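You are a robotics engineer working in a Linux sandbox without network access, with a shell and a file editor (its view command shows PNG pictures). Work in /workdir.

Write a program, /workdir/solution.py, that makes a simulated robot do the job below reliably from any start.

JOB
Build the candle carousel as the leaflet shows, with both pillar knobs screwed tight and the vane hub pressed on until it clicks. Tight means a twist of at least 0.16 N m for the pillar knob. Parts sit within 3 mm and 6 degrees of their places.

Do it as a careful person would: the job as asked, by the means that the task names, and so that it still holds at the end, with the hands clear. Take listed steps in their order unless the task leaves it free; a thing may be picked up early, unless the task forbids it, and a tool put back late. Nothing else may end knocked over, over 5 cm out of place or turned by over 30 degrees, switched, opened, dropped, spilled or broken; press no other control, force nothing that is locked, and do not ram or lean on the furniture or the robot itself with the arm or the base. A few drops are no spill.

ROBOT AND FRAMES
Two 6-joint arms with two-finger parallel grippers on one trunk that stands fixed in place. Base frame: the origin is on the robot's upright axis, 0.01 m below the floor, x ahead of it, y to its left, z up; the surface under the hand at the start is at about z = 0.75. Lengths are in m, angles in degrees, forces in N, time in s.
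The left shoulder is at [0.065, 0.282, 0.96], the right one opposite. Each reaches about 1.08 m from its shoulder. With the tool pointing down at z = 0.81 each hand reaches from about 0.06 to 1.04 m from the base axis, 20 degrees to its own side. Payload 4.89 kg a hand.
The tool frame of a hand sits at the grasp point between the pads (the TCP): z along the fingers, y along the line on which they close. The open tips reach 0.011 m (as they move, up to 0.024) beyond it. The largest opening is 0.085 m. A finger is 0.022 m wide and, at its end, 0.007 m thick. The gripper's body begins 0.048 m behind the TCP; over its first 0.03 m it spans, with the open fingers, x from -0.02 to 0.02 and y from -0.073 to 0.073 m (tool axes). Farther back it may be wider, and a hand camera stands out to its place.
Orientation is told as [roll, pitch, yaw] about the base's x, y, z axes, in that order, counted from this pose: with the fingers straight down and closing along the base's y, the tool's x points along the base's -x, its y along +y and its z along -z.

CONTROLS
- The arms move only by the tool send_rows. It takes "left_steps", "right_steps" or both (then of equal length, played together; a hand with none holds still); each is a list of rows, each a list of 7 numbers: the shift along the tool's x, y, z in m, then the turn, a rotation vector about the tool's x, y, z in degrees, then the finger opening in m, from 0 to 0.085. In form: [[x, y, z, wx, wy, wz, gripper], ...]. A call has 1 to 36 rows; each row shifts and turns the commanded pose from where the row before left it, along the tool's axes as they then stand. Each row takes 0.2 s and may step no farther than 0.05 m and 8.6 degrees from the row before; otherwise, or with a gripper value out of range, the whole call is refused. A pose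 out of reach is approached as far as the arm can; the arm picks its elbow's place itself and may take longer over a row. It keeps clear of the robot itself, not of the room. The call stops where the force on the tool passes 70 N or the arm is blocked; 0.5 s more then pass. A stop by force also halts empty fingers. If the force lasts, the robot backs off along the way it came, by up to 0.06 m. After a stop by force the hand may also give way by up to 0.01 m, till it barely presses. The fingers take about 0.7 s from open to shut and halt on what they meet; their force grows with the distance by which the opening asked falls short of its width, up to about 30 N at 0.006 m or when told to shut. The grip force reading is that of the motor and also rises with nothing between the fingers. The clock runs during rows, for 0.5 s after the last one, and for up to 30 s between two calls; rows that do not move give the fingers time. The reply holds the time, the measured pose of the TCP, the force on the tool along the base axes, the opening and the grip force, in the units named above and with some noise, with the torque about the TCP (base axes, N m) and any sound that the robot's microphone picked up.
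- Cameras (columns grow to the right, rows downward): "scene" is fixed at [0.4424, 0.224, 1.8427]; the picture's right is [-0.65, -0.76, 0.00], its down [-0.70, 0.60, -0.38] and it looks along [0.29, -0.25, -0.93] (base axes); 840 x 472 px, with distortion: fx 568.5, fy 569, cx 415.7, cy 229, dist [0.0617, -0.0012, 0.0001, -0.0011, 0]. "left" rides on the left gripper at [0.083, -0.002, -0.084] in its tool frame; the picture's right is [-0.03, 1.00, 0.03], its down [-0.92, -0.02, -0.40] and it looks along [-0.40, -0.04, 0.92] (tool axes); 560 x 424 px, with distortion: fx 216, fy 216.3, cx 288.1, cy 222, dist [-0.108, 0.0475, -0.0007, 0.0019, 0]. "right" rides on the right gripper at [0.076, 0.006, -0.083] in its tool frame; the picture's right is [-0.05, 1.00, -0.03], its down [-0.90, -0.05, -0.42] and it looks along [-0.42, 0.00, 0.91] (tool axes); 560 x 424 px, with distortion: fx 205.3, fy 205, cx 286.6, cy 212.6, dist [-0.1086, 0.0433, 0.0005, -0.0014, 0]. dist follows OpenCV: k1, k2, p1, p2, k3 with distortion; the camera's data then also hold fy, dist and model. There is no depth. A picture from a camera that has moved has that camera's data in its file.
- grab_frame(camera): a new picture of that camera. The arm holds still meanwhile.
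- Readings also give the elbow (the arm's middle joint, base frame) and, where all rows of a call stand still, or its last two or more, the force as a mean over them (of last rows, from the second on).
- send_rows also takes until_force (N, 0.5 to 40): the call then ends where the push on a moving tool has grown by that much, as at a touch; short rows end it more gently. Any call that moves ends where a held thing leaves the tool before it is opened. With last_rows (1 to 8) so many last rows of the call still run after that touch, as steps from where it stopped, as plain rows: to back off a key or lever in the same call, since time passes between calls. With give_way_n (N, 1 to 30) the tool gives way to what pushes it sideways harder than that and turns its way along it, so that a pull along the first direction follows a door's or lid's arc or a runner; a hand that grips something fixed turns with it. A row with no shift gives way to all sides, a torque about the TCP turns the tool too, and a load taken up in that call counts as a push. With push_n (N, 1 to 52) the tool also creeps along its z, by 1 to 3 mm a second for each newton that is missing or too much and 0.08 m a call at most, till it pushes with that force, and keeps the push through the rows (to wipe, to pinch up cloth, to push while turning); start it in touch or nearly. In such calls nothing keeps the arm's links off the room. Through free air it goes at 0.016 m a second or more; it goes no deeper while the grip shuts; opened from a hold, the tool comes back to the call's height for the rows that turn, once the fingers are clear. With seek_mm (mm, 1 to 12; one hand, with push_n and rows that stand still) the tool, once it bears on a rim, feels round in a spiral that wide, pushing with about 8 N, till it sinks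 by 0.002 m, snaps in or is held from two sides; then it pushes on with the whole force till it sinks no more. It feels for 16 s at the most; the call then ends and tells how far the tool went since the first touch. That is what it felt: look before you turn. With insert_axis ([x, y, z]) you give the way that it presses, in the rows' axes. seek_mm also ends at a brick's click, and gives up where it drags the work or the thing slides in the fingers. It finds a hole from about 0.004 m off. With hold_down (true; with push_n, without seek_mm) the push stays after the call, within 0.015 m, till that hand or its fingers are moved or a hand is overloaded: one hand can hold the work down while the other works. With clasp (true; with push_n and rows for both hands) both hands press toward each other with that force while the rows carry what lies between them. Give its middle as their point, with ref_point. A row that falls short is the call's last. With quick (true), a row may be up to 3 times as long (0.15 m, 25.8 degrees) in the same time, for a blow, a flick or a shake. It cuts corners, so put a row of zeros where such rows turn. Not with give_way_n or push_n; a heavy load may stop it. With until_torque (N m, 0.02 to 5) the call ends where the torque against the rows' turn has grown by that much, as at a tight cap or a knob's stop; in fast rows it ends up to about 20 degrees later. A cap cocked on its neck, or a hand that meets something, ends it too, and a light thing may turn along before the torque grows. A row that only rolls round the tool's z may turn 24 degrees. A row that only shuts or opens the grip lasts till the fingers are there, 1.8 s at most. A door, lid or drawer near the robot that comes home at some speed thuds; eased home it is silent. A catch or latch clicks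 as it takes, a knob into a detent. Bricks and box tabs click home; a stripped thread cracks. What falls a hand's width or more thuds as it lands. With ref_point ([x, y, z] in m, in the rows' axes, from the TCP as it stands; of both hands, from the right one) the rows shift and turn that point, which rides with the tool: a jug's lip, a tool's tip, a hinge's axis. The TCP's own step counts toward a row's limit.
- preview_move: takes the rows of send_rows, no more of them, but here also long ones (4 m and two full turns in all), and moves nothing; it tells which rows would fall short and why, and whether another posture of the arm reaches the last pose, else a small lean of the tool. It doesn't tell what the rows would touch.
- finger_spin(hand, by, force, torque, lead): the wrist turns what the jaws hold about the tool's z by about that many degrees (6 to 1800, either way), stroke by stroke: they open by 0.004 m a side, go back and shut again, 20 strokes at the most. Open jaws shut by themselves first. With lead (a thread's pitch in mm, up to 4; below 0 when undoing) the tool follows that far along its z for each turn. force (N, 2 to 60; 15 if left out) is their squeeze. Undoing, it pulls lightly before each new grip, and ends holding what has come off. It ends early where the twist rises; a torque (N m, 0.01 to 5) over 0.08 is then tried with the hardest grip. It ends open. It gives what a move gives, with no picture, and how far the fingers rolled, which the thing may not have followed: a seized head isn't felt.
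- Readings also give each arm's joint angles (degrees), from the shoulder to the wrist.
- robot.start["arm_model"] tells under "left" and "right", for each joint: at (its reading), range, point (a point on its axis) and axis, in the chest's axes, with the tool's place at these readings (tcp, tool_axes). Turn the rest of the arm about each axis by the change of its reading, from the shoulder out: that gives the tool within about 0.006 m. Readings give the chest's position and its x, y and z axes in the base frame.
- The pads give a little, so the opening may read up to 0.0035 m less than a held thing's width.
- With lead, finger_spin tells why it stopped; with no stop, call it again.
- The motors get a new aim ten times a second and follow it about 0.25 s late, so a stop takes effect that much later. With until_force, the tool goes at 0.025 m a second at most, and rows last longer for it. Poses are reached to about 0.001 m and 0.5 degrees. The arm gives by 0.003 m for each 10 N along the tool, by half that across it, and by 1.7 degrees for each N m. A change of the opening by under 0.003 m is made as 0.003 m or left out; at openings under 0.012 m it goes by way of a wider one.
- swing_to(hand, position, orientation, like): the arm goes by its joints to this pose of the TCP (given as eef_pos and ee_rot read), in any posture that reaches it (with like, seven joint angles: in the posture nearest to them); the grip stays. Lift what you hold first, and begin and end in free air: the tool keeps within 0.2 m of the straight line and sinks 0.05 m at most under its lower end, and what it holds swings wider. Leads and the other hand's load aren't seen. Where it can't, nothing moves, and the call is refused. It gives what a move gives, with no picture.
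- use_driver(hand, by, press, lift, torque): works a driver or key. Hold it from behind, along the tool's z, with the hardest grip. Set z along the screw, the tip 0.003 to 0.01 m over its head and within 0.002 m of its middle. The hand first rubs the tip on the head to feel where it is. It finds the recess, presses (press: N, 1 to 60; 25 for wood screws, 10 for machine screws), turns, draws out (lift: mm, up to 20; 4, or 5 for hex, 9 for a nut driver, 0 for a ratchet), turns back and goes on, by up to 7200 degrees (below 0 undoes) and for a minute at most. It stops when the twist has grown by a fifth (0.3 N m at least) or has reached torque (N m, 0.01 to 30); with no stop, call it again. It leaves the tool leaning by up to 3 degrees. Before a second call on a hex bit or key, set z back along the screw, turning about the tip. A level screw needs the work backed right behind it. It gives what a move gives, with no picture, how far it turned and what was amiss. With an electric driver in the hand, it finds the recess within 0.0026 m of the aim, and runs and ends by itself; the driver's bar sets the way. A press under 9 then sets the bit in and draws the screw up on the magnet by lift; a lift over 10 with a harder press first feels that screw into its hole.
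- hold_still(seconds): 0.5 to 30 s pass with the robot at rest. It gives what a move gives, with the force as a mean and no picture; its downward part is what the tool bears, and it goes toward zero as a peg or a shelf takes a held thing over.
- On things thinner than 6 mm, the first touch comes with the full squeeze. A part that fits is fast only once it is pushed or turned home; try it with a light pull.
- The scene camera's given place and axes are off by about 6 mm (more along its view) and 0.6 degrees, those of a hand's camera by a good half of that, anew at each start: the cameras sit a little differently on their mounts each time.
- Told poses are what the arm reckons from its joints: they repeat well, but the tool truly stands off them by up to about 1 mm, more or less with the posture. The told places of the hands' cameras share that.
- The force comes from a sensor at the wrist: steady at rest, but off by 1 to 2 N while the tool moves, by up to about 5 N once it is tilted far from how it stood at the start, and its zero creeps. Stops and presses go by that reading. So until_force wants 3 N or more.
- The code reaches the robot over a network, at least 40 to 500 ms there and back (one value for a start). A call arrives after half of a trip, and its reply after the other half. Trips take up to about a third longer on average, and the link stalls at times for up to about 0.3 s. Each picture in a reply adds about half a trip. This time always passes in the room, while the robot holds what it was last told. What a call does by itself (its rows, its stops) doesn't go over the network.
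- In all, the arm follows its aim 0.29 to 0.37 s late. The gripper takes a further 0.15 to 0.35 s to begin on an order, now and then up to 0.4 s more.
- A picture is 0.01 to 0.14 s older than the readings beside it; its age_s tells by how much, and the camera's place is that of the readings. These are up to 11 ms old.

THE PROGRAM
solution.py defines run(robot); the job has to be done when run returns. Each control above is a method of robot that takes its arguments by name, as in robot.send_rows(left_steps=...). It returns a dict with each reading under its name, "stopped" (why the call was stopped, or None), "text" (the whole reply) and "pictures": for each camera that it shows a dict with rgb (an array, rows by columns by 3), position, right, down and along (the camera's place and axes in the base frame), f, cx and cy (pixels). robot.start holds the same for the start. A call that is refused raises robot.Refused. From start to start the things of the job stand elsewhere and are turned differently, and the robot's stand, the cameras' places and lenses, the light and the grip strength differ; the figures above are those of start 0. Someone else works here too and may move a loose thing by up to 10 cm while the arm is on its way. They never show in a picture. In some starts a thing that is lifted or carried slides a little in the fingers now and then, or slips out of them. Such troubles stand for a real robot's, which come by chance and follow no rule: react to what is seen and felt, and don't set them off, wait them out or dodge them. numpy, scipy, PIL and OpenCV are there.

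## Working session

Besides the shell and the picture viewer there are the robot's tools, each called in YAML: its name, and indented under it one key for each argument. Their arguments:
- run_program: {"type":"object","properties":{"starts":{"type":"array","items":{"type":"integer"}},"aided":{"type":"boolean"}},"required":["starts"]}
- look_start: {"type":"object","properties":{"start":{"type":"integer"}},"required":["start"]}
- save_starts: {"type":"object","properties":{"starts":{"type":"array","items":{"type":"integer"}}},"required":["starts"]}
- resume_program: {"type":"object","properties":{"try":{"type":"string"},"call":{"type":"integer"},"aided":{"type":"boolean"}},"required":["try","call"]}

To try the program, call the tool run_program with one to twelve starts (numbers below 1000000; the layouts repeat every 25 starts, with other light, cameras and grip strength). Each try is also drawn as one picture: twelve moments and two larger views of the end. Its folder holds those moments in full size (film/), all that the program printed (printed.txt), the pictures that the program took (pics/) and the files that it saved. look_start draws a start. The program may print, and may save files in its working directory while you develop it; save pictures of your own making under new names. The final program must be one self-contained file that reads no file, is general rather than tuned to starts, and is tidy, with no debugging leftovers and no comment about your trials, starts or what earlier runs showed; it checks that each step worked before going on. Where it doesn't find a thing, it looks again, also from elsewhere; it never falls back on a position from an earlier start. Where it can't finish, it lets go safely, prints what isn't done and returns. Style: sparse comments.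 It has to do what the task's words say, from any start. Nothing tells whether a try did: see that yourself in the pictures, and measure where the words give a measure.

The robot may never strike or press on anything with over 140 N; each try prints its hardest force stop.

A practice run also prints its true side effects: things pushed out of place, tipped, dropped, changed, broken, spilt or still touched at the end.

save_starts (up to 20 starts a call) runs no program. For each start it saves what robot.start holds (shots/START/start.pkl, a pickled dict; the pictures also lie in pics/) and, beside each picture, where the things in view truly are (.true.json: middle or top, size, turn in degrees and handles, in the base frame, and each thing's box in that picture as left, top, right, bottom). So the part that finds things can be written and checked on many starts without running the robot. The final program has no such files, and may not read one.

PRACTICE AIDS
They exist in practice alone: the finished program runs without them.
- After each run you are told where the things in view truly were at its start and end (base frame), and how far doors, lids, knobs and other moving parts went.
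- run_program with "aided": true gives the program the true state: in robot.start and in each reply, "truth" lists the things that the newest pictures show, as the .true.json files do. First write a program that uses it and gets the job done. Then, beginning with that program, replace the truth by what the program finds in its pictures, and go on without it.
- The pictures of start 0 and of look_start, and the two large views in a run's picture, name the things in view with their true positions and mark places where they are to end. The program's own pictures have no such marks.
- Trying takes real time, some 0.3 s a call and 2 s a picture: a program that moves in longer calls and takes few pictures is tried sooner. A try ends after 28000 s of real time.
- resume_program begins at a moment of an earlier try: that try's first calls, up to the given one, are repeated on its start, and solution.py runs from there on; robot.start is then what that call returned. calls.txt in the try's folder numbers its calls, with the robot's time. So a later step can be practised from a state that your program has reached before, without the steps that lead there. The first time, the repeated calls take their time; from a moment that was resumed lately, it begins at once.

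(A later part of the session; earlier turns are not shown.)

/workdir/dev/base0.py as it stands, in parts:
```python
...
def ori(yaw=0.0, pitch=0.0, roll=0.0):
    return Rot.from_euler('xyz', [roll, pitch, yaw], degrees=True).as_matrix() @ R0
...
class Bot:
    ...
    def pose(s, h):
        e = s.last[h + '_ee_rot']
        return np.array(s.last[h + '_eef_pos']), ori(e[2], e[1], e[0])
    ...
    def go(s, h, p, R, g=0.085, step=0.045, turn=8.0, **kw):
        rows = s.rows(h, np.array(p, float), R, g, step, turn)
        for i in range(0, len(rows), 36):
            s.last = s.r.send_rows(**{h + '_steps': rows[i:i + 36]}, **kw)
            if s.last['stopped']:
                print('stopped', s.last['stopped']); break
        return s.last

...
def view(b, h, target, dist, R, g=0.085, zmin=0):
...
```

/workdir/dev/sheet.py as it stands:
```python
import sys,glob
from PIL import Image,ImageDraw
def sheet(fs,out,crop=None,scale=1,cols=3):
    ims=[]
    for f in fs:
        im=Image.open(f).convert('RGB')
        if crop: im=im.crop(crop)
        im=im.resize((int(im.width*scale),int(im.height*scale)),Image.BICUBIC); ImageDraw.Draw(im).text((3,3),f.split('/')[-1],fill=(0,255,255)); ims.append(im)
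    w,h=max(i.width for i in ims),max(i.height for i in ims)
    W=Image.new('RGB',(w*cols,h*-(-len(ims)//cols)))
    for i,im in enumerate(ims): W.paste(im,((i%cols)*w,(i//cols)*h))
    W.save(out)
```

View /workdir/tmp/a.png

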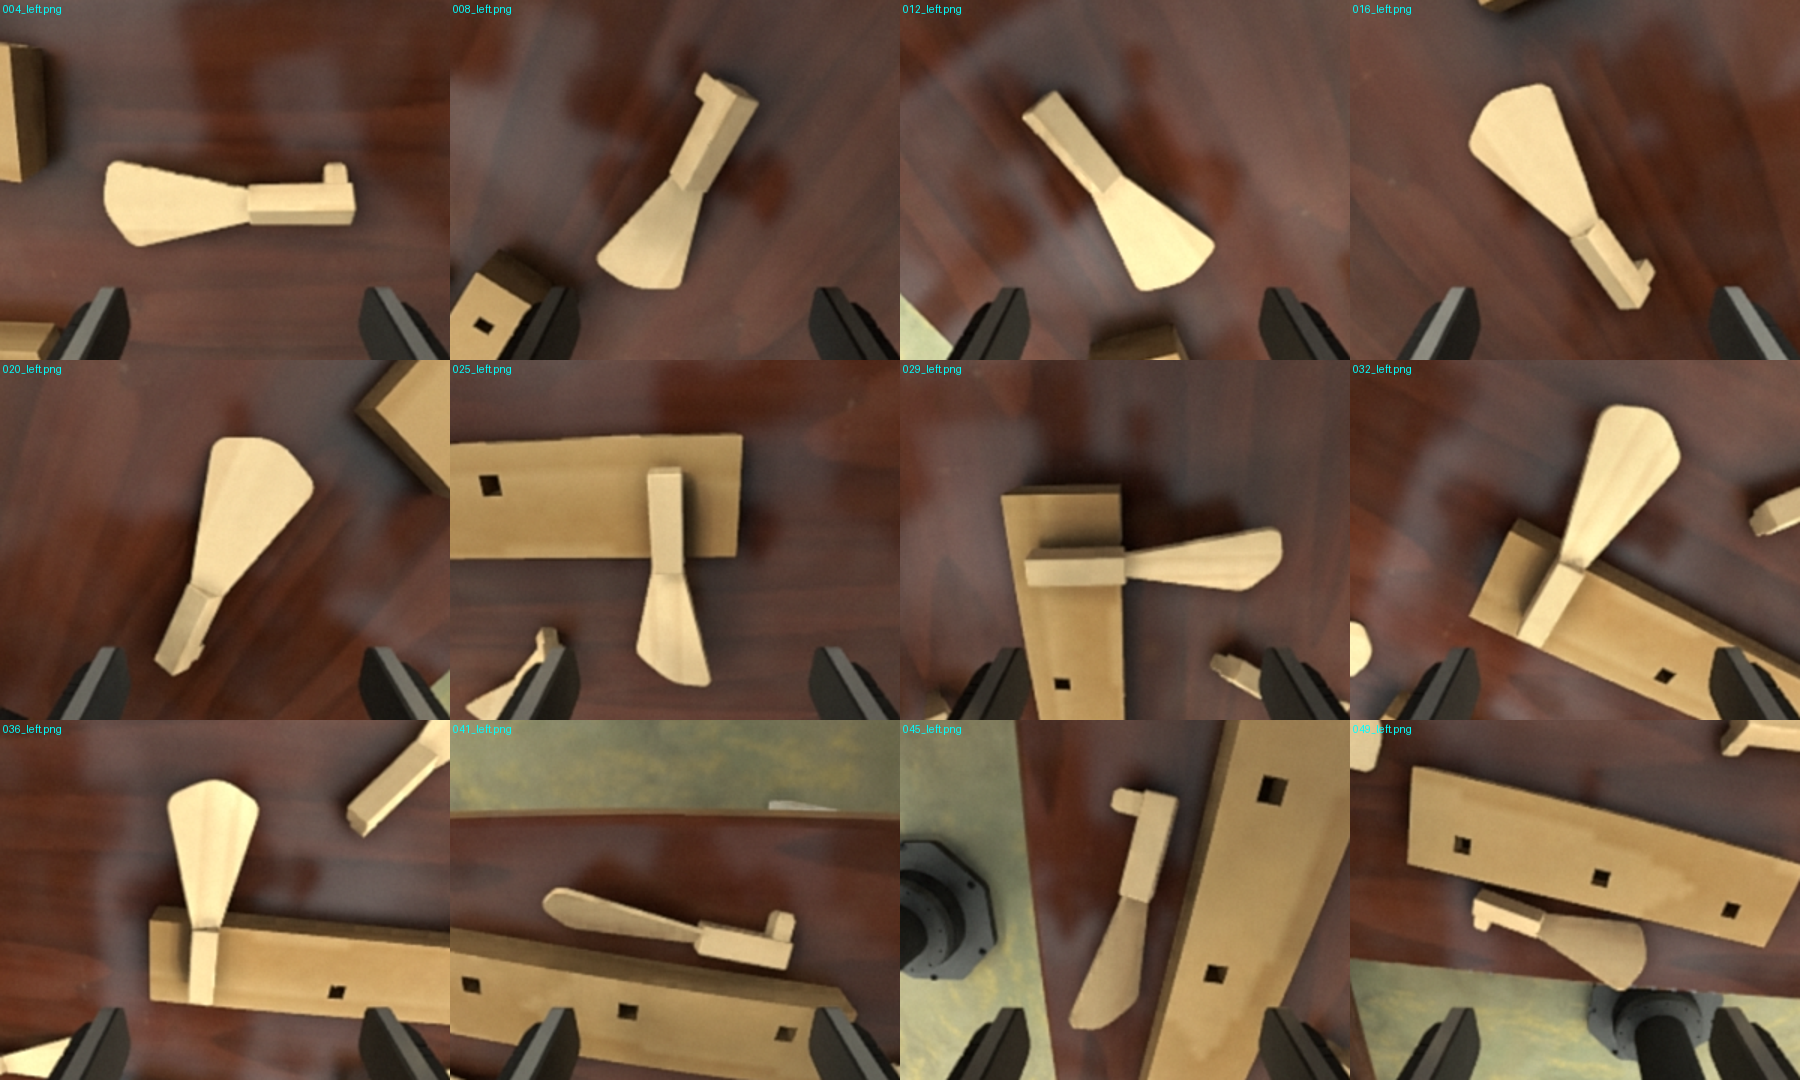

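View /workdir/tmp/b.png

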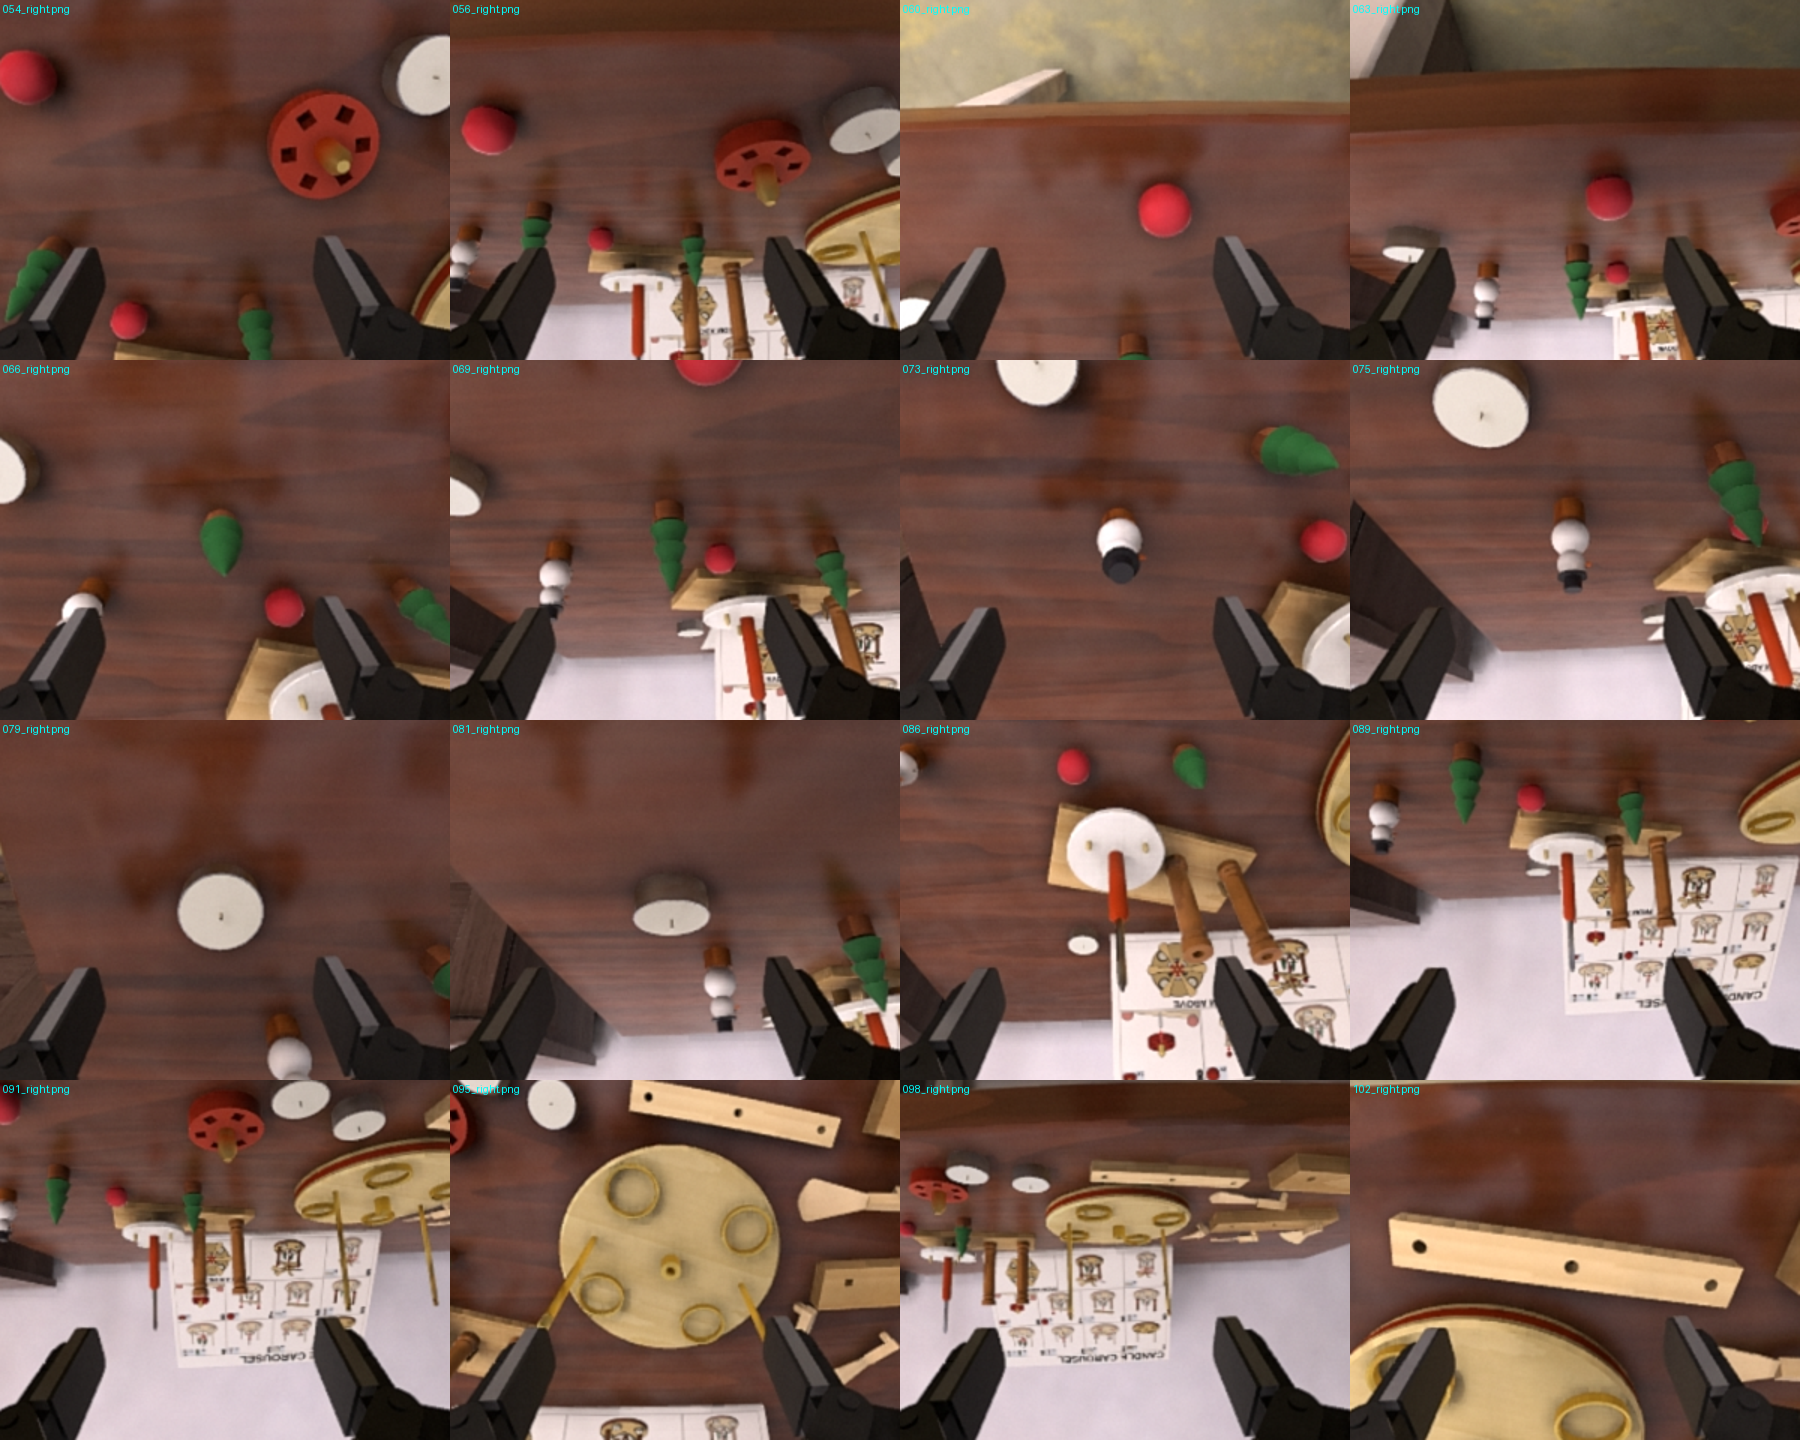

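```bash
cd /workdir; ls -l --time-style=full-iso runs/006_start0 | cut -c30-; cat dev/base0.py > solution.py; cat >> solution.py <<'E'
def run(robot):
    b = Bot(robot); T=time.time()
    def P(tag,r,h='right'):
        b.last=r; print(tag, r['t'], r[h+'_eef_pos'], r[h+'_ee_rot'], r[h+'_wrist_force'], r[h+'_ft_torque'], r[h+'_opening'], r[h+'_grasp_force'], r['stopped'], round(time.time()-T,1))
    Z=lambda g=0.085:[0,0,0,0,0,0,g]
    P('start',robot.start)
    for sgn in (1,-1):
        P('fast',robot.send_rows(right_steps=[[sgn*.04,0,0,0,0,0,.085]]*3))
        g=robot.grab_frame(camera='right'); print(g['text'],list(g),g['pictures']['right']['position'],g['pictures']['right']['age_s'])
        g=robot.grab_frame(camera='right'); print(g['pictures']['right']['position'])
        for i in range(3): P('hold',robot.hold_still(seconds=.5))
    prof=np.diff((lambda t:t**3*(10-15*t+6*t*t))(np.linspace(0,1,8)))
    for sgn in (1,-1):
        P('smooth',robot.send_rows(right_steps=[[sgn*.12*float(k),0,0,0,0,0,.085] for k in prof]))
        g=robot.grab_frame(camera='right'); print(g['pictures']['right']['position'])
        g=robot.grab_frame(camera='right'); print(g['pictures']['right']['position'])
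        for i in range(2): P('hold',robot.hold_still(seconds=.5))
    for i in range(5): P('tiny',robot.send_rows(right_steps=[[0,0.0003,0,0,0,0,.085]]))
    b.go('right',[0.64,-0.43,0.95],ori(),0)
    b.go('right',[0.64,-0.43,0.80],ori(),0); P('above',b.last)
    P('touch',robot.send_rows(right_steps=[[0,0,0.005,0,0,0,0]]*12,until_force=4)); print(b.last['text'])
    P('hold',robot.hold_still(seconds=.5))
    P('zero',robot.send_rows(right_steps=[Z(0)]*2))
    P('up',robot.send_rows(right_steps=[[0,0,-0.005,0,0,0,0]]*2))
    P('touch slow',robot.send_rows(right_steps=[[0,0,0.001,0,0,0,0]]*30,until_force=3))
    P('hold',robot.hold_still(seconds=.5))
    for i in range(3): P('in',robot.send_rows(right_steps=[[0,0,0.001,0,0,0,0],Z(0),Z(0)]))
    P('push',robot.send_rows(right_steps=[Z(0)]*8,push_n=5)); print(b.last['text'][-400:])
    P('hold',robot.hold_still(seconds=.5))
    P('up',robot.send_rows(right_steps=[[0,0,-0.01,0,0,0,0]]*2))
    b.go('right',[0.64,-0.43,1.1],ori(),0.085)
    b.go('right',[0.55,-0.1,1.1],ori(),0.085)
    b.go('left',[0.55,0.3,1.2],ori(-90,-65),0.085)
    for yaw,g in ((0,.085),(90,.085),(90,.04),(90,.012),(90,0),(0,0),(-90,.025)):
        b.go('right',[0.55,-0.1,1.1],ori(yaw),g); b.last=robot.hold_still(seconds=1)
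        view(b,'left',[.55,-.1,1.15],.24,ori(-90,-65)); print(b.pose('right')[0],b.last['right_ee_rot'],b.last['right_opening'])
        if g==.085: robot.grab_frame(camera='scene')
    print(robot.preview_move(right_steps=[[-.7,0,0,0,0,0,.05]])['text'])
E
```

```text
691 1970-01-01 00:00:00.000000000 +0000 calls.txt
096 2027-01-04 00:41:29.560240527 +0000 film
417 1970-01-01 00:00:00.000000000 +0000 film.png
096 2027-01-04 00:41:20.461312420 +0000 pics
013 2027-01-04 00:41:20.468240195 +0000 printed.txt
473 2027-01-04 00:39:28.438102848 +0000 solution.py
```

run_program:
  starts: [0,25,50]
  aided: true

```text
start 0: the program ran to its end; ended at 105 s after 75 calls; force stops 0; side effects: none; picture: runs/007_start0/film.png
truly, at the start (base frame, m): carousel base middle [0.814, 0.0, 0.828], turned -112.0 degrees; turntable middle [0.871, -0.291, 0.841], turned -156.0 degrees; snowman middle [0.79, -0.451, 0.78], turned 172.0 degrees; fir tree middle [0.803, -0.23, 0.78], turned -24.0 degrees; fir tree middle [0.745, -0.362, 0.78], turned -88.0 degrees; pillar middle [0.913, -0.175, 0.818], turned 172.0 degrees; pillar middle [0.904, -0.233, 0.818], turned -43.0 degrees; crossbar middle [0.686, 0.061, 0.756], turned -101.0 degrees; vane middle [0.753, 0.45, 0.756], turned -86.0 degrees; vane middle [0.651, 0.302, 0.761], turned -105.0 degrees; vane middle [0.762, 0.176, 0.756], turned -90.0 degrees; vane middle [0.893, 0.326, 0.772], turned 0.0 degrees; vane middle [0.972, 0.23, 0.756], turned -41.0 degrees; vane middle [0.93, 0.143, 0.756], turned -3.0 degrees; cream tealight middle [0.7, -0.485, 0.758], turned -44.0 degrees; cream tealight middle [1.027, -0.339, 0.758], turned -135.0 degrees
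truly, at the end (base frame, m): carousel base middle [0.814, 0.0, 0.828], turned -112.0 degrees; turntable middle [0.871, -0.291, 0.841], turned -156.0 degrees; snowman middle [0.79, -0.451, 0.78], turned 172.0 degrees; fir tree middle [0.803, -0.23, 0.78], turned -24.0 degrees; fir tree middle [0.745, -0.362, 0.78], turned -88.0 degrees; pillar middle [0.913, -0.175, 0.818], turned 172.0 degrees; pillar middle [0.904, -0.233, 0.818], turned -43.0 degrees; crossbar middle [0.686, 0.061, 0.756], turned -101.0 degrees; vane middle [0.753, 0.45, 0.756], turned -86.0 degrees; vane middle [0.762, 0.176, 0.756], turned -90.0 degrees; vane middle [0.893, 0.326, 0.772], turned 0.0 degrees; vane middle [0.972, 0.23, 0.756], turned -41.0 degrees; vane middle [0.93, 0.143, 0.756], turned -3.0 degrees; cream tealight middle [0.7, -0.485, 0.758], turned -44.0 degrees; cream tealight middle [1.027, -0.339, 0.758], turned -135.0 degrees; cream tealight middle [0.673, -0.09, 0.758], turned 21.0 degrees
45.3 [0.6405, -0.4306, 0.7735] [0.1, -0.1, 0.1] [0.6, 0.1, 0.8] [-0.03, 0.09, -0.01] 0.0 17.9 None 38.1
in 46.7 [0.6406, -0.4306, 0.7735] [0.1, -0.1, 0.1] [0.3, 0.1, 3.5] [-0.02, 0.14, -0.01] 0.0 17.9 None 39.2
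in 48.2 [0.6406, -0.4306, 0.7735] [0.1, 0.0, 0.1] [-0.3, 0.1, 5.8] [-0.02, 0.17, 0.0] 0.0 18.8 None 40.4
in 49.6 [0.6406, -0.4306, 0.7735] [0.1, 0.0, 0.0] [-1.3, 0.2, 8.2] [0.0, 0.16, -0.01] 0.0 17.8 None 41.8
push 52.0 [0.6406, -0.4306, 0.7735] [0.1, -0.1, 0.0] [0.2, -0.2, 4.3] [-0.01, 0.14, -0.02] 0.0 17.6 None 44.3
ight_mean force: [-0.25, 0.07, 5.36]
right_ft_torque: [-0.01, 0.14, -0.02]
right_opening: 0.0
right_grasp_force: 17.6
right_joint angles: [-14.4, 31.4, 0.0, 110.2, 141.6, 89.9, -14.5]
right_elbow: [0.276, -0.468, 1.323]
right joints allow a turn about the tool's z of: [190.0, -160.0]
chest position: [-0.0001, -0.0, 0.96]
chest axes: [[1.0, 0.0, 0.0001], [0.0, 1.0, -0.0001], [-0.0001, 0.0001, 1.0]]
hold 53.3 [0.6406, -0.4306, 0.7735] [0.1, -0.1, 0.1] [0.1, 0.0, 4.0] [-0.01, 0.13, -0.01] 0.0 18.1 None 45.2
up 54.6 [0.64, -0.4305, 0.7916] [0.1, -0.1, 0.0] [0.1, -0.3, -0.1] [0.02, 0.02, -0.03] 0.0 18.3 None 46.3
0.24 [0.5621 0.028  1.1953] [0.5616, 0.0277, 1.1945] [  4.4   4.9   0.  100.1 114.3  25.4 -79.8] [4.4, 4.9, 0.0, 100.2, 114.3, 25.4, -79.9]
[ 0.5508 -0.0995  1.1008] [-0.1, 0.1, 0.0] 0.0852
0.24 [0.5621 0.028  1.1953] [0.5625, 0.0282, 1.1956] [  4.4   4.9   0.  100.1 114.3  25.4 -79.8] [4.3, 5.0, 0.0, 100.0, 113.9, 25.4, -80.1]
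[ 0.5494 -0.1003  1.0992] [-0.2, -0.2, 89.7] 0.0852
0.24 [0.5621 0.028  1.1953] [0.5619, 0.0276, 1.1955] [  4.4   4.9   0.  100.1 114.3  25.4 -79.8] [4.4, 4.9, 0.0, 100.0, 114.1, 25.4, -79.9]
[ 0.5495 -0.1     1.1   ] [0.1, 0.3, 90.2] 0.0396
0.24 [0.5621 0.028  1.1953] [0.5622, 0.0284, 1.1955] [  4.4   4.9   0.  100.1 114.3  25.4 -79.8] [4.3, 5.0, 0.0, 100.0, 113.9, 25.4, -80.1]
[ 0.5508 -0.1     1.1001] [-0.2, -0.1, 89.7] 0.012
0.24 [0.5621 0.028  1.1953] [0.5614, 0.0277, 1.1953] [  4.4   4.9   0.  100.1 114.3  25.4 -79.8] [4.4, 4.8, 0.0, 100.6, 115.3, 25.1, -78.7]
[ 0.5497 -0.1     1.1   ] [0.1, 0.2, 90.2] 0.0
0.24 [0.5621 0.028  1.1953] [0.5624, 0.0283, 1.1953] [  4.4   4.9   0.  100.1 114.3  25.4 -79.8] [4.3, 4.9, 0.0, 100.3, 114.6, 25.1, -80.1]
[ 0.5497 -0.0998  1.1001] [0.0, -0.1, -0.1] 0.0
0.24 [0.5621 0.028  1.1953] [0.5623, 0.0283, 1.1954] [  4.4   4.9   0.  100.1 114.3  25.4 -79.8] [4.3, 5.0, 0.0, 100.0, 113.9, 25.4, -80.1]
[ 0.5497 -0.0997  1.1   ] [-0.1, -0.1, -89.8] 0.0249
every row is in reach

start 25: the program ran to its end; ended at 85 s after 75 calls; force stops 0; side effects: none; picture: runs/007_start25/film.png
truly, at the start (base frame, m): carousel base middle [0.814, 0.0, 0.813], turned -112.0 degrees; turntable middle [0.871, -0.291, 0.826], turned -156.0 degrees; snowman middle [0.79, -0.451, 0.765], turned 172.0 degrees; fir tree middle [0.803, -0.23, 0.765], turned -24.0 degrees; fir tree middle [0.745, -0.362, 0.765], turned -88.0 degrees; pillar middle [0.913, -0.175, 0.803], turned 172.0 degrees; pillar middle [0.904, -0.233, 0.803], turned -43.0 degrees; crossbar middle [0.686, 0.061, 0.741], turned -101.0 degrees; vane middle [0.753, 0.45, 0.742], turned -86.0 degrees; vane middle [0.651, 0.302, 0.747], turned -105.0 degrees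; vane middle [0.762, 0.176, 0.742], turned -90.0 degrees; vane middle [0.893, 0.326, 0.757], turned 0.0 degrees; vane middle [0.972, 0.23, 0.742], turned -41.0 degrees; vane middle [0.93, 0.143, 0.742], turned -3.0 degrees; cream tealight middle [0.7, -0.485, 0.743], turned -44.0 degrees; cream tealight middle [1.027, -0.339, 0.743], turned -135.0 degrees
truly, at the end (base frame, m): carousel base middle [0.814, 0.0, 0.813], turned -112.0 degrees; turntable middle [0.871, -0.291, 0.826], turned -156.0 degrees; snowman middle [0.79, -0.451, 0.765], turned 172.0 degrees; fir tree middle [0.803, -0.23, 0.765], turned -24.0 degrees; fir tree middle [0.745, -0.362, 0.765], turned -88.0 degrees; pillar middle [0.913, -0.175, 0.803], turned 172.0 degrees; pillar middle [0.904, -0.233, 0.803], turned -43.0 degrees; crossbar middle [0.686, 0.061, 0.741], turned -101.0 degrees; vane middle [0.753, 0.45, 0.742], turned -86.0 degrees; vane middle [0.651, 0.302, 0.747], turned -105.0 degrees; vane middle [0.762, 0.176, 0.742], turned -90.0 degrees; vane middle [0.893, 0.326, 0.757], turned 0.0 degrees; vane middle [0.972, 0.23, 0.742], turned -41.0 degrees; vane middle [0.93, 0.143, 0.742], turned -3.0 degrees; cream tealight middle [0.7, -0.485, 0.743], turned -44.0 degrees; cream tealight middle [1.027, -0.339, 0.743], turned -135.0 degrees
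 got 30.7
hold 34.9 [0.6408, -0.4298, 0.759] [0.0, 0.0, 0.1] [0.5, -0.2, 1.0] [0.05, 0.06, 0.01] 0.0 22.3 None 31.8
in 36.1 [0.6408, -0.4298, 0.759] [0.0, 0.0, 0.1] [0.0, -0.2, 3.1] [0.05, 0.03, -0.01] 0.0 21.6 None 32.8
in 37.3 [0.6408, -0.4298, 0.759] [0.0, 0.0, 0.1] [-0.7, -0.2, 5.4] [0.04, 0.07, 0.01] 0.0 21.8 None 33.8
in 38.5 [0.6408, -0.4298, 0.759] [-0.1, 0.0, 0.1] [-1.4, -0.1, 8.0] [0.06, 0.07, 0.02] 0.0 22.0 None 34.8
push 40.8 [0.6408, -0.4298, 0.759] [0.0, 0.0, 0.1] [-0.9, -0.2, 5.3] [0.04, 0.03, -0.01] 0.0 22.1 None 36.7
ean force: [-0.76, -0.14, 5.49]
right_ft_torque: [0.04, 0.03, -0.01]
right_opening: 0.0
right_grasp_force: 22.1
right_joint angles: [-14.3, 33.1, 0.0, 110.4, 143.5, 90.0, -14.4]
right_elbow: [0.287, -0.4699, 1.3159]
right joints allow a turn about the tool's z of: [190.0, -160.0]
chest position: [-0.0003, 0.0002, 0.9599]
chest axes: [[1.0, 0.0, 0.0001], [0.0, 1.0, -0.0001], [-0.0001, 0.0001, 1.0]]
hold 41.8 [0.6408, -0.4298, 0.759] [0.0, 0.0, 0.1] [-0.9, -0.2, 5.6] [0.05, 0.04, 0.0] 0.0 21.8 None 37.9
up 42.9 [0.6403, -0.4298, 0.7769] [0.0, 0.0, 0.1] [0.1, 0.0, -0.4] [-0.01, 0.0, 0.0] 0.0 21.6 None 38.7
0.24 [0.5604 0.027  1.1949] [0.5601, 0.0264, 1.1939] [  4.5   4.8   0.  100.4 114.7  25.4 -79.5] [4.6, 4.8, 0.0, 100.5, 115.1, 25.6, -79.4]
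[ 0.5493 -0.0991  1.0996] [-0.1, -0.1, -0.5] 0.085
0.24 [0.5604 0.027  1.1949] [0.5604, 0.0268, 1.1947] [  4.5   4.8   0.  100.4 114.7  25.4 -79.5] [4.6, 4.8, 0.0, 100.3, 114.7, 25.7, -79.2]
[ 0.5512 -0.0999  1.0995] [0.0, -0.1, 90.1] 0.085
0.24 [0.5604 0.027  1.1949] [0.5603, 0.0279, 1.1946] [  4.5   4.8   0.  100.4 114.7  25.4 -79.5] [4.3, 4.7, 0.0, 100.7, 114.8, 25.0, -79.6]
[ 0.5495 -0.1002  1.0997] [0.0, -0.2, 90.1] 0.0406
0.24 [0.5604 0.027  1.1949] [0.5603, 0.0267, 1.1949] [  4.5   4.8   0.  100.4 114.7  25.4 -79.5] [4.5, 4.8, 0.0, 100.6, 115.4, 25.4, -79.2]
[ 0.5498 -0.1001  1.1005] [0.3, 0.2, 90.1] 0.0125
0.24 [0.5604 0.027  1.1949] [0.5604, 0.0267, 1.195] [  4.5   4.8   0.  100.4 114.7  25.4 -79.5] [4.6, 4.8, 0.0, 100.3, 114.7, 25.7, -79.2]
[ 0.5508 -0.0999  1.0997] [-0.4, 0.2, 90.1] 0.0
0.24 [0.5604 0.027  1.1949] [0.5609, 0.0274, 1.1949] [  4.5   4.8   0.  100.4 114.7  25.4 -79.5] [4.5, 4.8, 0.0, 100.2, 114.4, 25.7, -79.4]
[ 0.5497 -0.1001  1.0995] [0.2, 0.2, -0.2] 0.0
0.24 [0.5604 0.027  1.1949] [0.5604, 0.0268, 1.1959] [  4.5   4.8   0.  100.4 114.7  25.4 -79.5] [4.4, 4.8, 0.0, 100.5, 115.0, 25.0, -79.2]
[ 0.5497 -0.1     1.0994] [0.3, -0.1, -89.9] 0.025
every row is in reach

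start 50: the program ran to its end; ended at 102 s after 75 calls; force stops 0; side effects: none; picture: runs/007_start50/film.png
truly, at the start (base frame, m): carousel base middle [0.814, 0.0, 0.822], turned -112.0 degrees; turntable middle [0.871, -0.291, 0.835], turned -156.0 degrees; snowman middle [0.79, -0.451, 0.774], turned 172.0 degrees; fir tree middle [0.803, -0.23, 0.774], turned -24.0 degrees; fir tree middle [0.745, -0.362, 0.774], turned -88.0 degrees; pillar middle [0.913, -0.175, 0.812], turned 172.0 degrees; pillar middle [0.904, -0.233, 0.812], turned -43.0 degrees; crossbar middle [0.686, 0.061, 0.75], turned -101.0 degrees; vane middle [0.753, 0.45, 0.75], turned -86.0 degrees; vane middle [0.651, 0.302, 0.755], turned -105.0 degrees; vane middle [0.762, 0.176, 0.75], turned -90.0 degrees; vane middle [0.893, 0.326, 0.766], turned 0.0 degrees; vane middle [0.972, 0.23, 0.75], turned -41.0 degrees; vane middle [0.93, 0.143, 0.75], turned -3.0 degrees; cream tealight middle [0.7, -0.485, 0.752], turned -44.0 degrees; cream tealight middle [1.027, -0.339, 0.752], turned -135.0 degrees
truly, at the end (base frame, m): carousel base middle [0.814, 0.0, 0.822], turned -112.0 degrees; turntable middle [0.871, -0.291, 0.835], turned -156.0 degrees; snowman middle [0.79, -0.451, 0.774], turned 172.0 degrees; fir tree middle [0.803, -0.23, 0.774], turned -24.0 degrees; fir tree middle [0.745, -0.362, 0.774], turned -88.0 degrees; pillar middle [0.913, -0.175, 0.812], turned 172.0 degrees; pillar middle [0.904, -0.233, 0.812], turned -43.0 degrees; crossbar middle [0.686, 0.061, 0.75], turned -101.0 degrees; vane middle [0.753, 0.45, 0.75], turned -86.0 degrees; vane middle [0.762, 0.176, 0.75], turned -90.0 degrees; vane middle [0.893, 0.326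, 0.766], turned 0.0 degrees; vane middle [0.972, 0.23, 0.75], turned -41.0 degrees; vane middle [0.93, 0.143, 0.75], turned -3.0 degrees; cream tealight middle [0.7, -0.485, 0.752], turned -44.0 degrees; cream tealight middle [1.027, -0.339, 0.752], turned -135.0 degrees; cream tealight middle [0.673, -0.09, 0.752], turned 21.0 degrees
 got 35.3
hold 42.5 [0.6399, -0.4288, 0.7678] [0.0, 0.1, 0.1] [0.3, 0.0, 0.1] [-0.01, 0.04, 0.0] 0.0 29.6 None 36.6
in 44.1 [0.6399, -0.4288, 0.7678] [0.0, 0.1, 0.1] [-0.2, -0.1, 2.8] [0.0, 0.04, 0.01] 0.0 29.3 None 37.9
in 45.6 [0.6399, -0.4288, 0.7678] [0.0, 0.0, 0.1] [-0.8, -0.1, 5.2] [0.03, 0.04, 0.0] 0.0 29.7 None 39.3
in 47.1 [0.6399, -0.4288, 0.7678] [0.0, 0.0, 0.1] [-1.7, 0.2, 7.6] [0.0, 0.02, 0.01] 0.0 29.6 None 40.8
push 49.6 [0.6399, -0.4288, 0.7678] [0.0, 0.1, 0.1] [0.0, -0.2, 2.9] [0.02, 0.04, -0.01] 0.0 29.6 None 44.2
]
right_mean force: [-0.68, -0.08, 4.92]
right_ft_torque: [0.02, 0.04, -0.01]
right_opening: 0.0
right_grasp_force: 29.6
right_joint angles: [-14.2, 32.0, 0.0, 110.4, 142.3, 90.0, -14.3]
right_elbow: [0.2801, -0.469, 1.32]
right joints allow a turn about the tool's z of: [190.0, -160.0]
chest position: [-0.0001, 0.0002, 0.9601]
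chest axes: [[1.0, 0.0, 0.0001], [0.0, 1.0, 0.0], [-0.0001, 0.0, 1.0]]
hold 50.9 [0.6399, -0.4288, 0.7678] [0.0, 0.1, 0.1] [0.0, -0.1, 3.1] [0.0, 0.04, 0.01] 0.0 30.0 None 45.3
up 52.2 [0.64, -0.4289, 0.7868] [0.0, 0.1, 0.1] [0.0, -0.4, 0.0] [0.05, 0.01, -0.01] 0.0 30.1 None 46.5
0.24 [0.5463 0.0366 1.1876] [0.5457, 0.0363, 1.188] [  3.5   2.6   0.  103.3 113.4  25.2 -81.7] [3.6, 2.5, 0.0, 103.2, 112.9, 25.4, -82.1]
[ 0.5499 -0.1002  1.0997] [-0.5, -0.1, 0.0] 0.0851
0.24 [0.5463 0.0366 1.1876] [0.5466, 0.036, 1.1867] [  3.5   2.6   0.  103.3 113.4  25.2 -81.7] [3.6, 2.7, 0.0, 103.3, 113.6, 25.3, -81.8]
[ 0.55   -0.0998  1.1001] [-0.2, -0.3, 89.6] 0.0851
0.24 [0.5463 0.0366 1.1876] [0.5467, 0.0362, 1.1878] [  3.5   2.6   0.  103.3 113.4  25.2 -81.7] [3.6, 2.7, 0.0, 103.2, 113.4, 25.3, -81.8]
[ 0.5506 -0.1003  1.1   ] [0.0, 0.1, 90.2] 0.0403
0.24 [0.5463 0.0366 1.1876] [0.5462, 0.0375, 1.1878] [  3.5   2.6   0.  103.3 113.4  25.2 -81.7] [3.5, 2.4, 0.0, 103.4, 113.7, 25.6, -81.0]
[ 0.5498 -0.0999  1.0999] [0.0, 0.1, 90.2] 0.0125
0.24 [0.5463 0.0366 1.1876] [0.5458, 0.0369, 1.1877] [  3.5   2.6   0.  103.3 113.4  25.2 -81.7] [3.4, 2.6, 0.0, 103.5, 113.1, 24.8, -82.1]
[ 0.5499 -0.0999  1.1   ] [0.3, -0.1, 89.8] 0.0
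0.24 [0.5463 0.0366 1.1876] [0.5464, 0.0361, 1.1878] [  3.5   2.6   0.  103.3 113.4  25.2 -81.7] [3.6, 2.7, 0.0, 103.2, 113.4, 25.2, -81.9]
[ 0.5501 -0.1001  1.1001] [0.3, -0.1, 0.3] 0.0
0.24 [0.5463 0.0366 1.1876] [0.5464, 0.0361, 1.1877] [  3.5   2.6   0.  103.3 113.4  25.2 -81.7] [3.5, 2.7, 0.0, 103.2, 113.4, 25.2, -81.8]
[ 0.55   -0.1002  1.1   ] [-0.3, -0.3, -90.3] 0.0248
every row is in reach
```

```bash
cd /workdir; for s in 0 25 50; do stat -c '%y %n' runs/007_start$s/solution.py runs/007_start$s/printed.txt; done; grep -v -E '^(left_|right_|chest|t:|right joints)' runs/007_start0/printed.txt | head -48 | cut -c1-260; cd dev;  python3 -c "
from sheet import *
sheet(sorted(glob.glob('../runs/007_start0/pics/*_left.png'))[1:],'../tmp/a.png',(140,30,440,400),1.5,4)"
```

```text
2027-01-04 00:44:05.081486448 +0000 runs/007_start0/solution.py
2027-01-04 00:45:38.085927935 +0000 runs/007_start0/printed.txt
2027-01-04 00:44:06.321233894 +0000 runs/007_start25/solution.py
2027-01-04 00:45:27.304347037 +0000 runs/007_start25/printed.txt
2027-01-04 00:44:07.179477173 +0000 runs/007_start50/solution.py
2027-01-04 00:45:39.164249650 +0000 runs/007_start50/printed.txt
start 0.0 [0.6838, -0.2325, 1.0046] [0.0, 0.0, 0.0] [0.0, 0.0, 0.0] [0.0, 0.0, 0.0] 0.0852 0.1 None 0.0
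fast 2.2 [0.5637, -0.2324, 1.0049] [0.0, 0.0, 0.0] [0.2, -0.2, 0.7] [0.03, 0.02, 0.0] 0.0852 0.1 None 1.5
taken ['stopped', 'text', 'taken', 'truth', 'pictures'] [ 0.4876 -0.2261  1.0875] 0.029
[ 0.4875 -0.2261  1.0875]
hold 4.4 [0.5637, -0.2324, 1.0049] [0.0, 0.0, 0.0] [0.3, -0.1, 0.6] [0.01, 0.05, -0.01] 0.0852 0.0 None 3.8
hold 5.7 [0.5637, -0.2324, 1.0049] [0.0, 0.0, 0.0] [0.3, -0.1, 0.5] [0.01, 0.06, 0.0] 0.0852 0.2 None 4.6
hold 6.9 [0.5637, -0.2324, 1.0049] [0.0, 0.0, 0.0] [0.2, -0.1, 0.5] [0.02, 0.04, 0.0] 0.0852 0.1 None 5.7
fast 9.2 [0.6842, -0.2322, 1.0052] [0.0, 0.0, 0.0] [0.4, -0.5, -0.4] [0.04, 0.05, 0.0] 0.0852 0.0 None 7.1
taken ['stopped', 'text', 'taken', 'truth', 'pictures'] [ 0.6081 -0.2259  1.0882] 0.015
[ 0.608  -0.2259  1.0882]
hold 11.3 [0.6842, -0.2322, 1.0052] [0.0, 0.0, 0.0] [0.3, -0.4, -0.2] [0.04, 0.03, -0.01] 0.0852 0.1 None 9.2
hold 12.5 [0.6842, -0.2322, 1.0052] [0.0, 0.0, 0.0] [0.4, -0.3, -0.3] [0.04, 0.06, 0.0] 0.0852 0.1 None 10.3
hold 13.8 [0.6842, -0.2322, 1.0052] [0.0, 0.0, 0.0] [0.4, -0.6, -0.2] [0.07, 0.05, 0.0] 0.0852 0.0 None 11.1
smooth 16.0 [0.5637, -0.2328, 1.0052] [0.0, 0.0, 0.0] [0.8, -0.2, 0.2] [0.04, 0.11, -0.01] 0.0852 0.1 None 12.7
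[ 0.4874 -0.2264  1.088 ]
[ 0.4875 -0.2264  1.088 ]
hold 18.1 [0.5639, -0.2328, 1.0052] [0.0, 0.0, 0.0] [0.8, -0.1, 0.2] [0.02, 0.11, -0.01] 0.0852 0.1 None 15.3
hold 19.4 [0.5639, -0.2328, 1.0052] [0.0, 0.0, 0.0] [0.8, -0.1, 0.2] [0.01, 0.1, -0.01] 0.0852 0.1 None 16.2
smooth 21.6 [0.6843, -0.2325, 1.005] [0.0, 0.1, 0.0] [0.1, -0.3, 0.5] [0.02, 0.02, -0.01] 0.0852 0.1 None 17.7
[ 0.6082 -0.2263  1.088 ]
[ 0.6081 -0.2262  1.088 ]
hold 23.7 [0.6841, -0.2325, 1.0051] [0.0, 0.0, 0.0] [-0.1, -0.1, 0.4] [-0.01, -0.02, -0.02] 0.0852 0.0 None 20.8
hold 24.9 [0.6841, -0.2326, 1.0051] [0.0, 0.0, 0.0] [0.0, -0.2, 0.3] [0.0, 0.0, -0.02] 0.0852 0.1 None 21.6
tiny 26.0 [0.6841, -0.2326, 1.0051] [0.0, 0.0, 0.0] [0.1, -0.1, 0.6] [-0.02, 0.01, -0.02] 0.0852 0.0 None 22.4
tiny 27.0 [0.6833, -0.232, 1.0051] [0.0, 0.0, 0.0] [0.2, -0.2, -0.2] [0.01, 0.03, -0.01] 0.0852 0.1 None 23.1
tiny 28.1 [0.6833, -0.232, 1.0052] [0.0, 0.0, 0.0] [0.1, 0.1, -0.2] [-0.03, 0.01, -0.01] 0.0852 0.0 None 24.2
tiny 29.1 [0.6842, -0.2312, 1.0053] [0.0, 0.0, 0.0] [0.2, -0.1, 0.1] [0.0, 0.03, 0.0] 0.0852 0.2 None 25.1
tiny 30.2 [0.6842, -0.2312, 1.0053] [0.0, 0.0, 0.0] [0.0, 0.0, 0.1] [-0.01, 0.0, -0.01] 0.0852 0.1 None 25.8
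above 34.7 [0.6404, -0.4304, 0.7999] [0.1, -0.1, 0.1] [0.8, -0.3, 0.8] [0.03, 0.12, 0.0] 0.0 18.1 None 29.4
touch 36.9 [0.6404, -0.4306, 0.7735] [0.1, 0.0, 0.1] [-0.1, 1.2, 1.6] [-0.09, 0.04, -0.01] 0.0 18.0 stopped in row 7 (right hand): the force on the tool changed by as much as was asked; the commanded pose now lies on the row's line, as far along as the tool go
stopped in row 7 (right hand): the force on the tool changed by as much as was asked; the commanded pose now lies on the row's line, as far along as the tool got
hold 38.2 [0.6404, -0.4307, 0.7735] [0.1, -0.1, 0.0] [0.1, 0.6, 0.9] [-0.1, 0.02, -0.01] 0.0 18.3 None 32.3
zero 39.5 [0.6405, -0.4307, 0.7735] [0.1, -0.1, 0.1] [0.2, 0.4, 0.8] [-0.07, 0.02, -0.01] 0.0 18.4 None 33.5
up 40.7 [0.6401, -0.4308, 0.7833] [0.1, -0.1, 0.1] [0.3, -0.1, 0.1] [-0.01, 0.04, -0.02] 0.0 18.2 None 34.5
touch slow 44.0 [0.6405, -0.4305, 0.7735] [0.1, -0.1, 0.1] [0.6, 0.2, 1.1] [-0.03, 0.09, 0.0] 0.0 17.9 stopped in row 13 (right hand): the force on the tool changed by as much as was asked; the commanded pose now lies on the row's line, as far along as the too
hold 45.3 [0.6405, -0.4306, 0.7735] [0.1, -0.1, 0.1] [0.6, 0.1, 0.8] [-0.03, 0.09, -0.01] 0.0 17.9 None 38.1
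in 46.7 [0.6406, -0.4306, 0.7735] [0.1, -0.1, 0.1] [0.3, 0.1, 3.5] [-0.02, 0.14, -0.01] 0.0 17.9 None 39.2
in 48.2 [0.6406, -0.4306, 0.7735] [0.1, 0.0, 0.1] [-0.3, 0.1, 5.8] [-0.02, 0.17, 0.0] 0.0 18.8 None 40.4
in 49.6 [0.6406, -0.4306, 0.7735] [0.1, 0.0, 0.0] [-1.3, 0.2, 8.2] [0.0, 0.16, -0.01] 0.0 17.8 None 41.8
push 52.0 [0.6406, -0.4306, 0.7735] [0.1, -0.1, 0.0] [0.2, -0.2, 4.3] [-0.01, 0.14, -0.02] 0.0 17.6 None 44.3
ight_mean force: [-0.25, 0.07, 5.36]
hold 53.3 [0.6406, -0.4306, 0.7735] [0.1, -0.1, 0.1] [0.1, 0.0, 4.0] [-0.01, 0.13, -0.01] 0.0 18.1 None 45.2
up 54.6 [0.64, -0.4305, 0.7916] [0.1, -0.1, 0.0] [0.1, -0.3, -0.1] [0.02, 0.02, -0.03] 0.0 18.3 None 46.3
0.24 [0.5621 0.028  1.1953] [0.5616, 0.0277, 1.1945] [  4.4   4.9   0.  100.1 114.3  25.4 -79.8] [4.4, 4.9, 0.0, 100.2, 114.3, 25.4, -79.9]
[ 0.5508 -0.0995  1.1008] [-0.1, 0.1, 0.0] 0.0852
0.24 [0.5621 0.028  1.1953] [0.5625, 0.0282, 1.1956] [  4.4   4.9   0.  100.1 114.3  25.4 -79.8] [4.3, 5.0, 0.0, 100.0, 113.9, 25.4, -80.1]
[ 0.5494 -0.1003  1.0992] [-0.2, -0.2, 89.7] 0.0852
0.24 [0.5621 0.028  1.1953] [0.5619, 0.0276, 1.1955] [  4.4   4.9   0.  100.1 114.3  25.4 -79.8] [4.4, 4.9, 0.0, 100.0, 114.1, 25.4, -79.9]
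```

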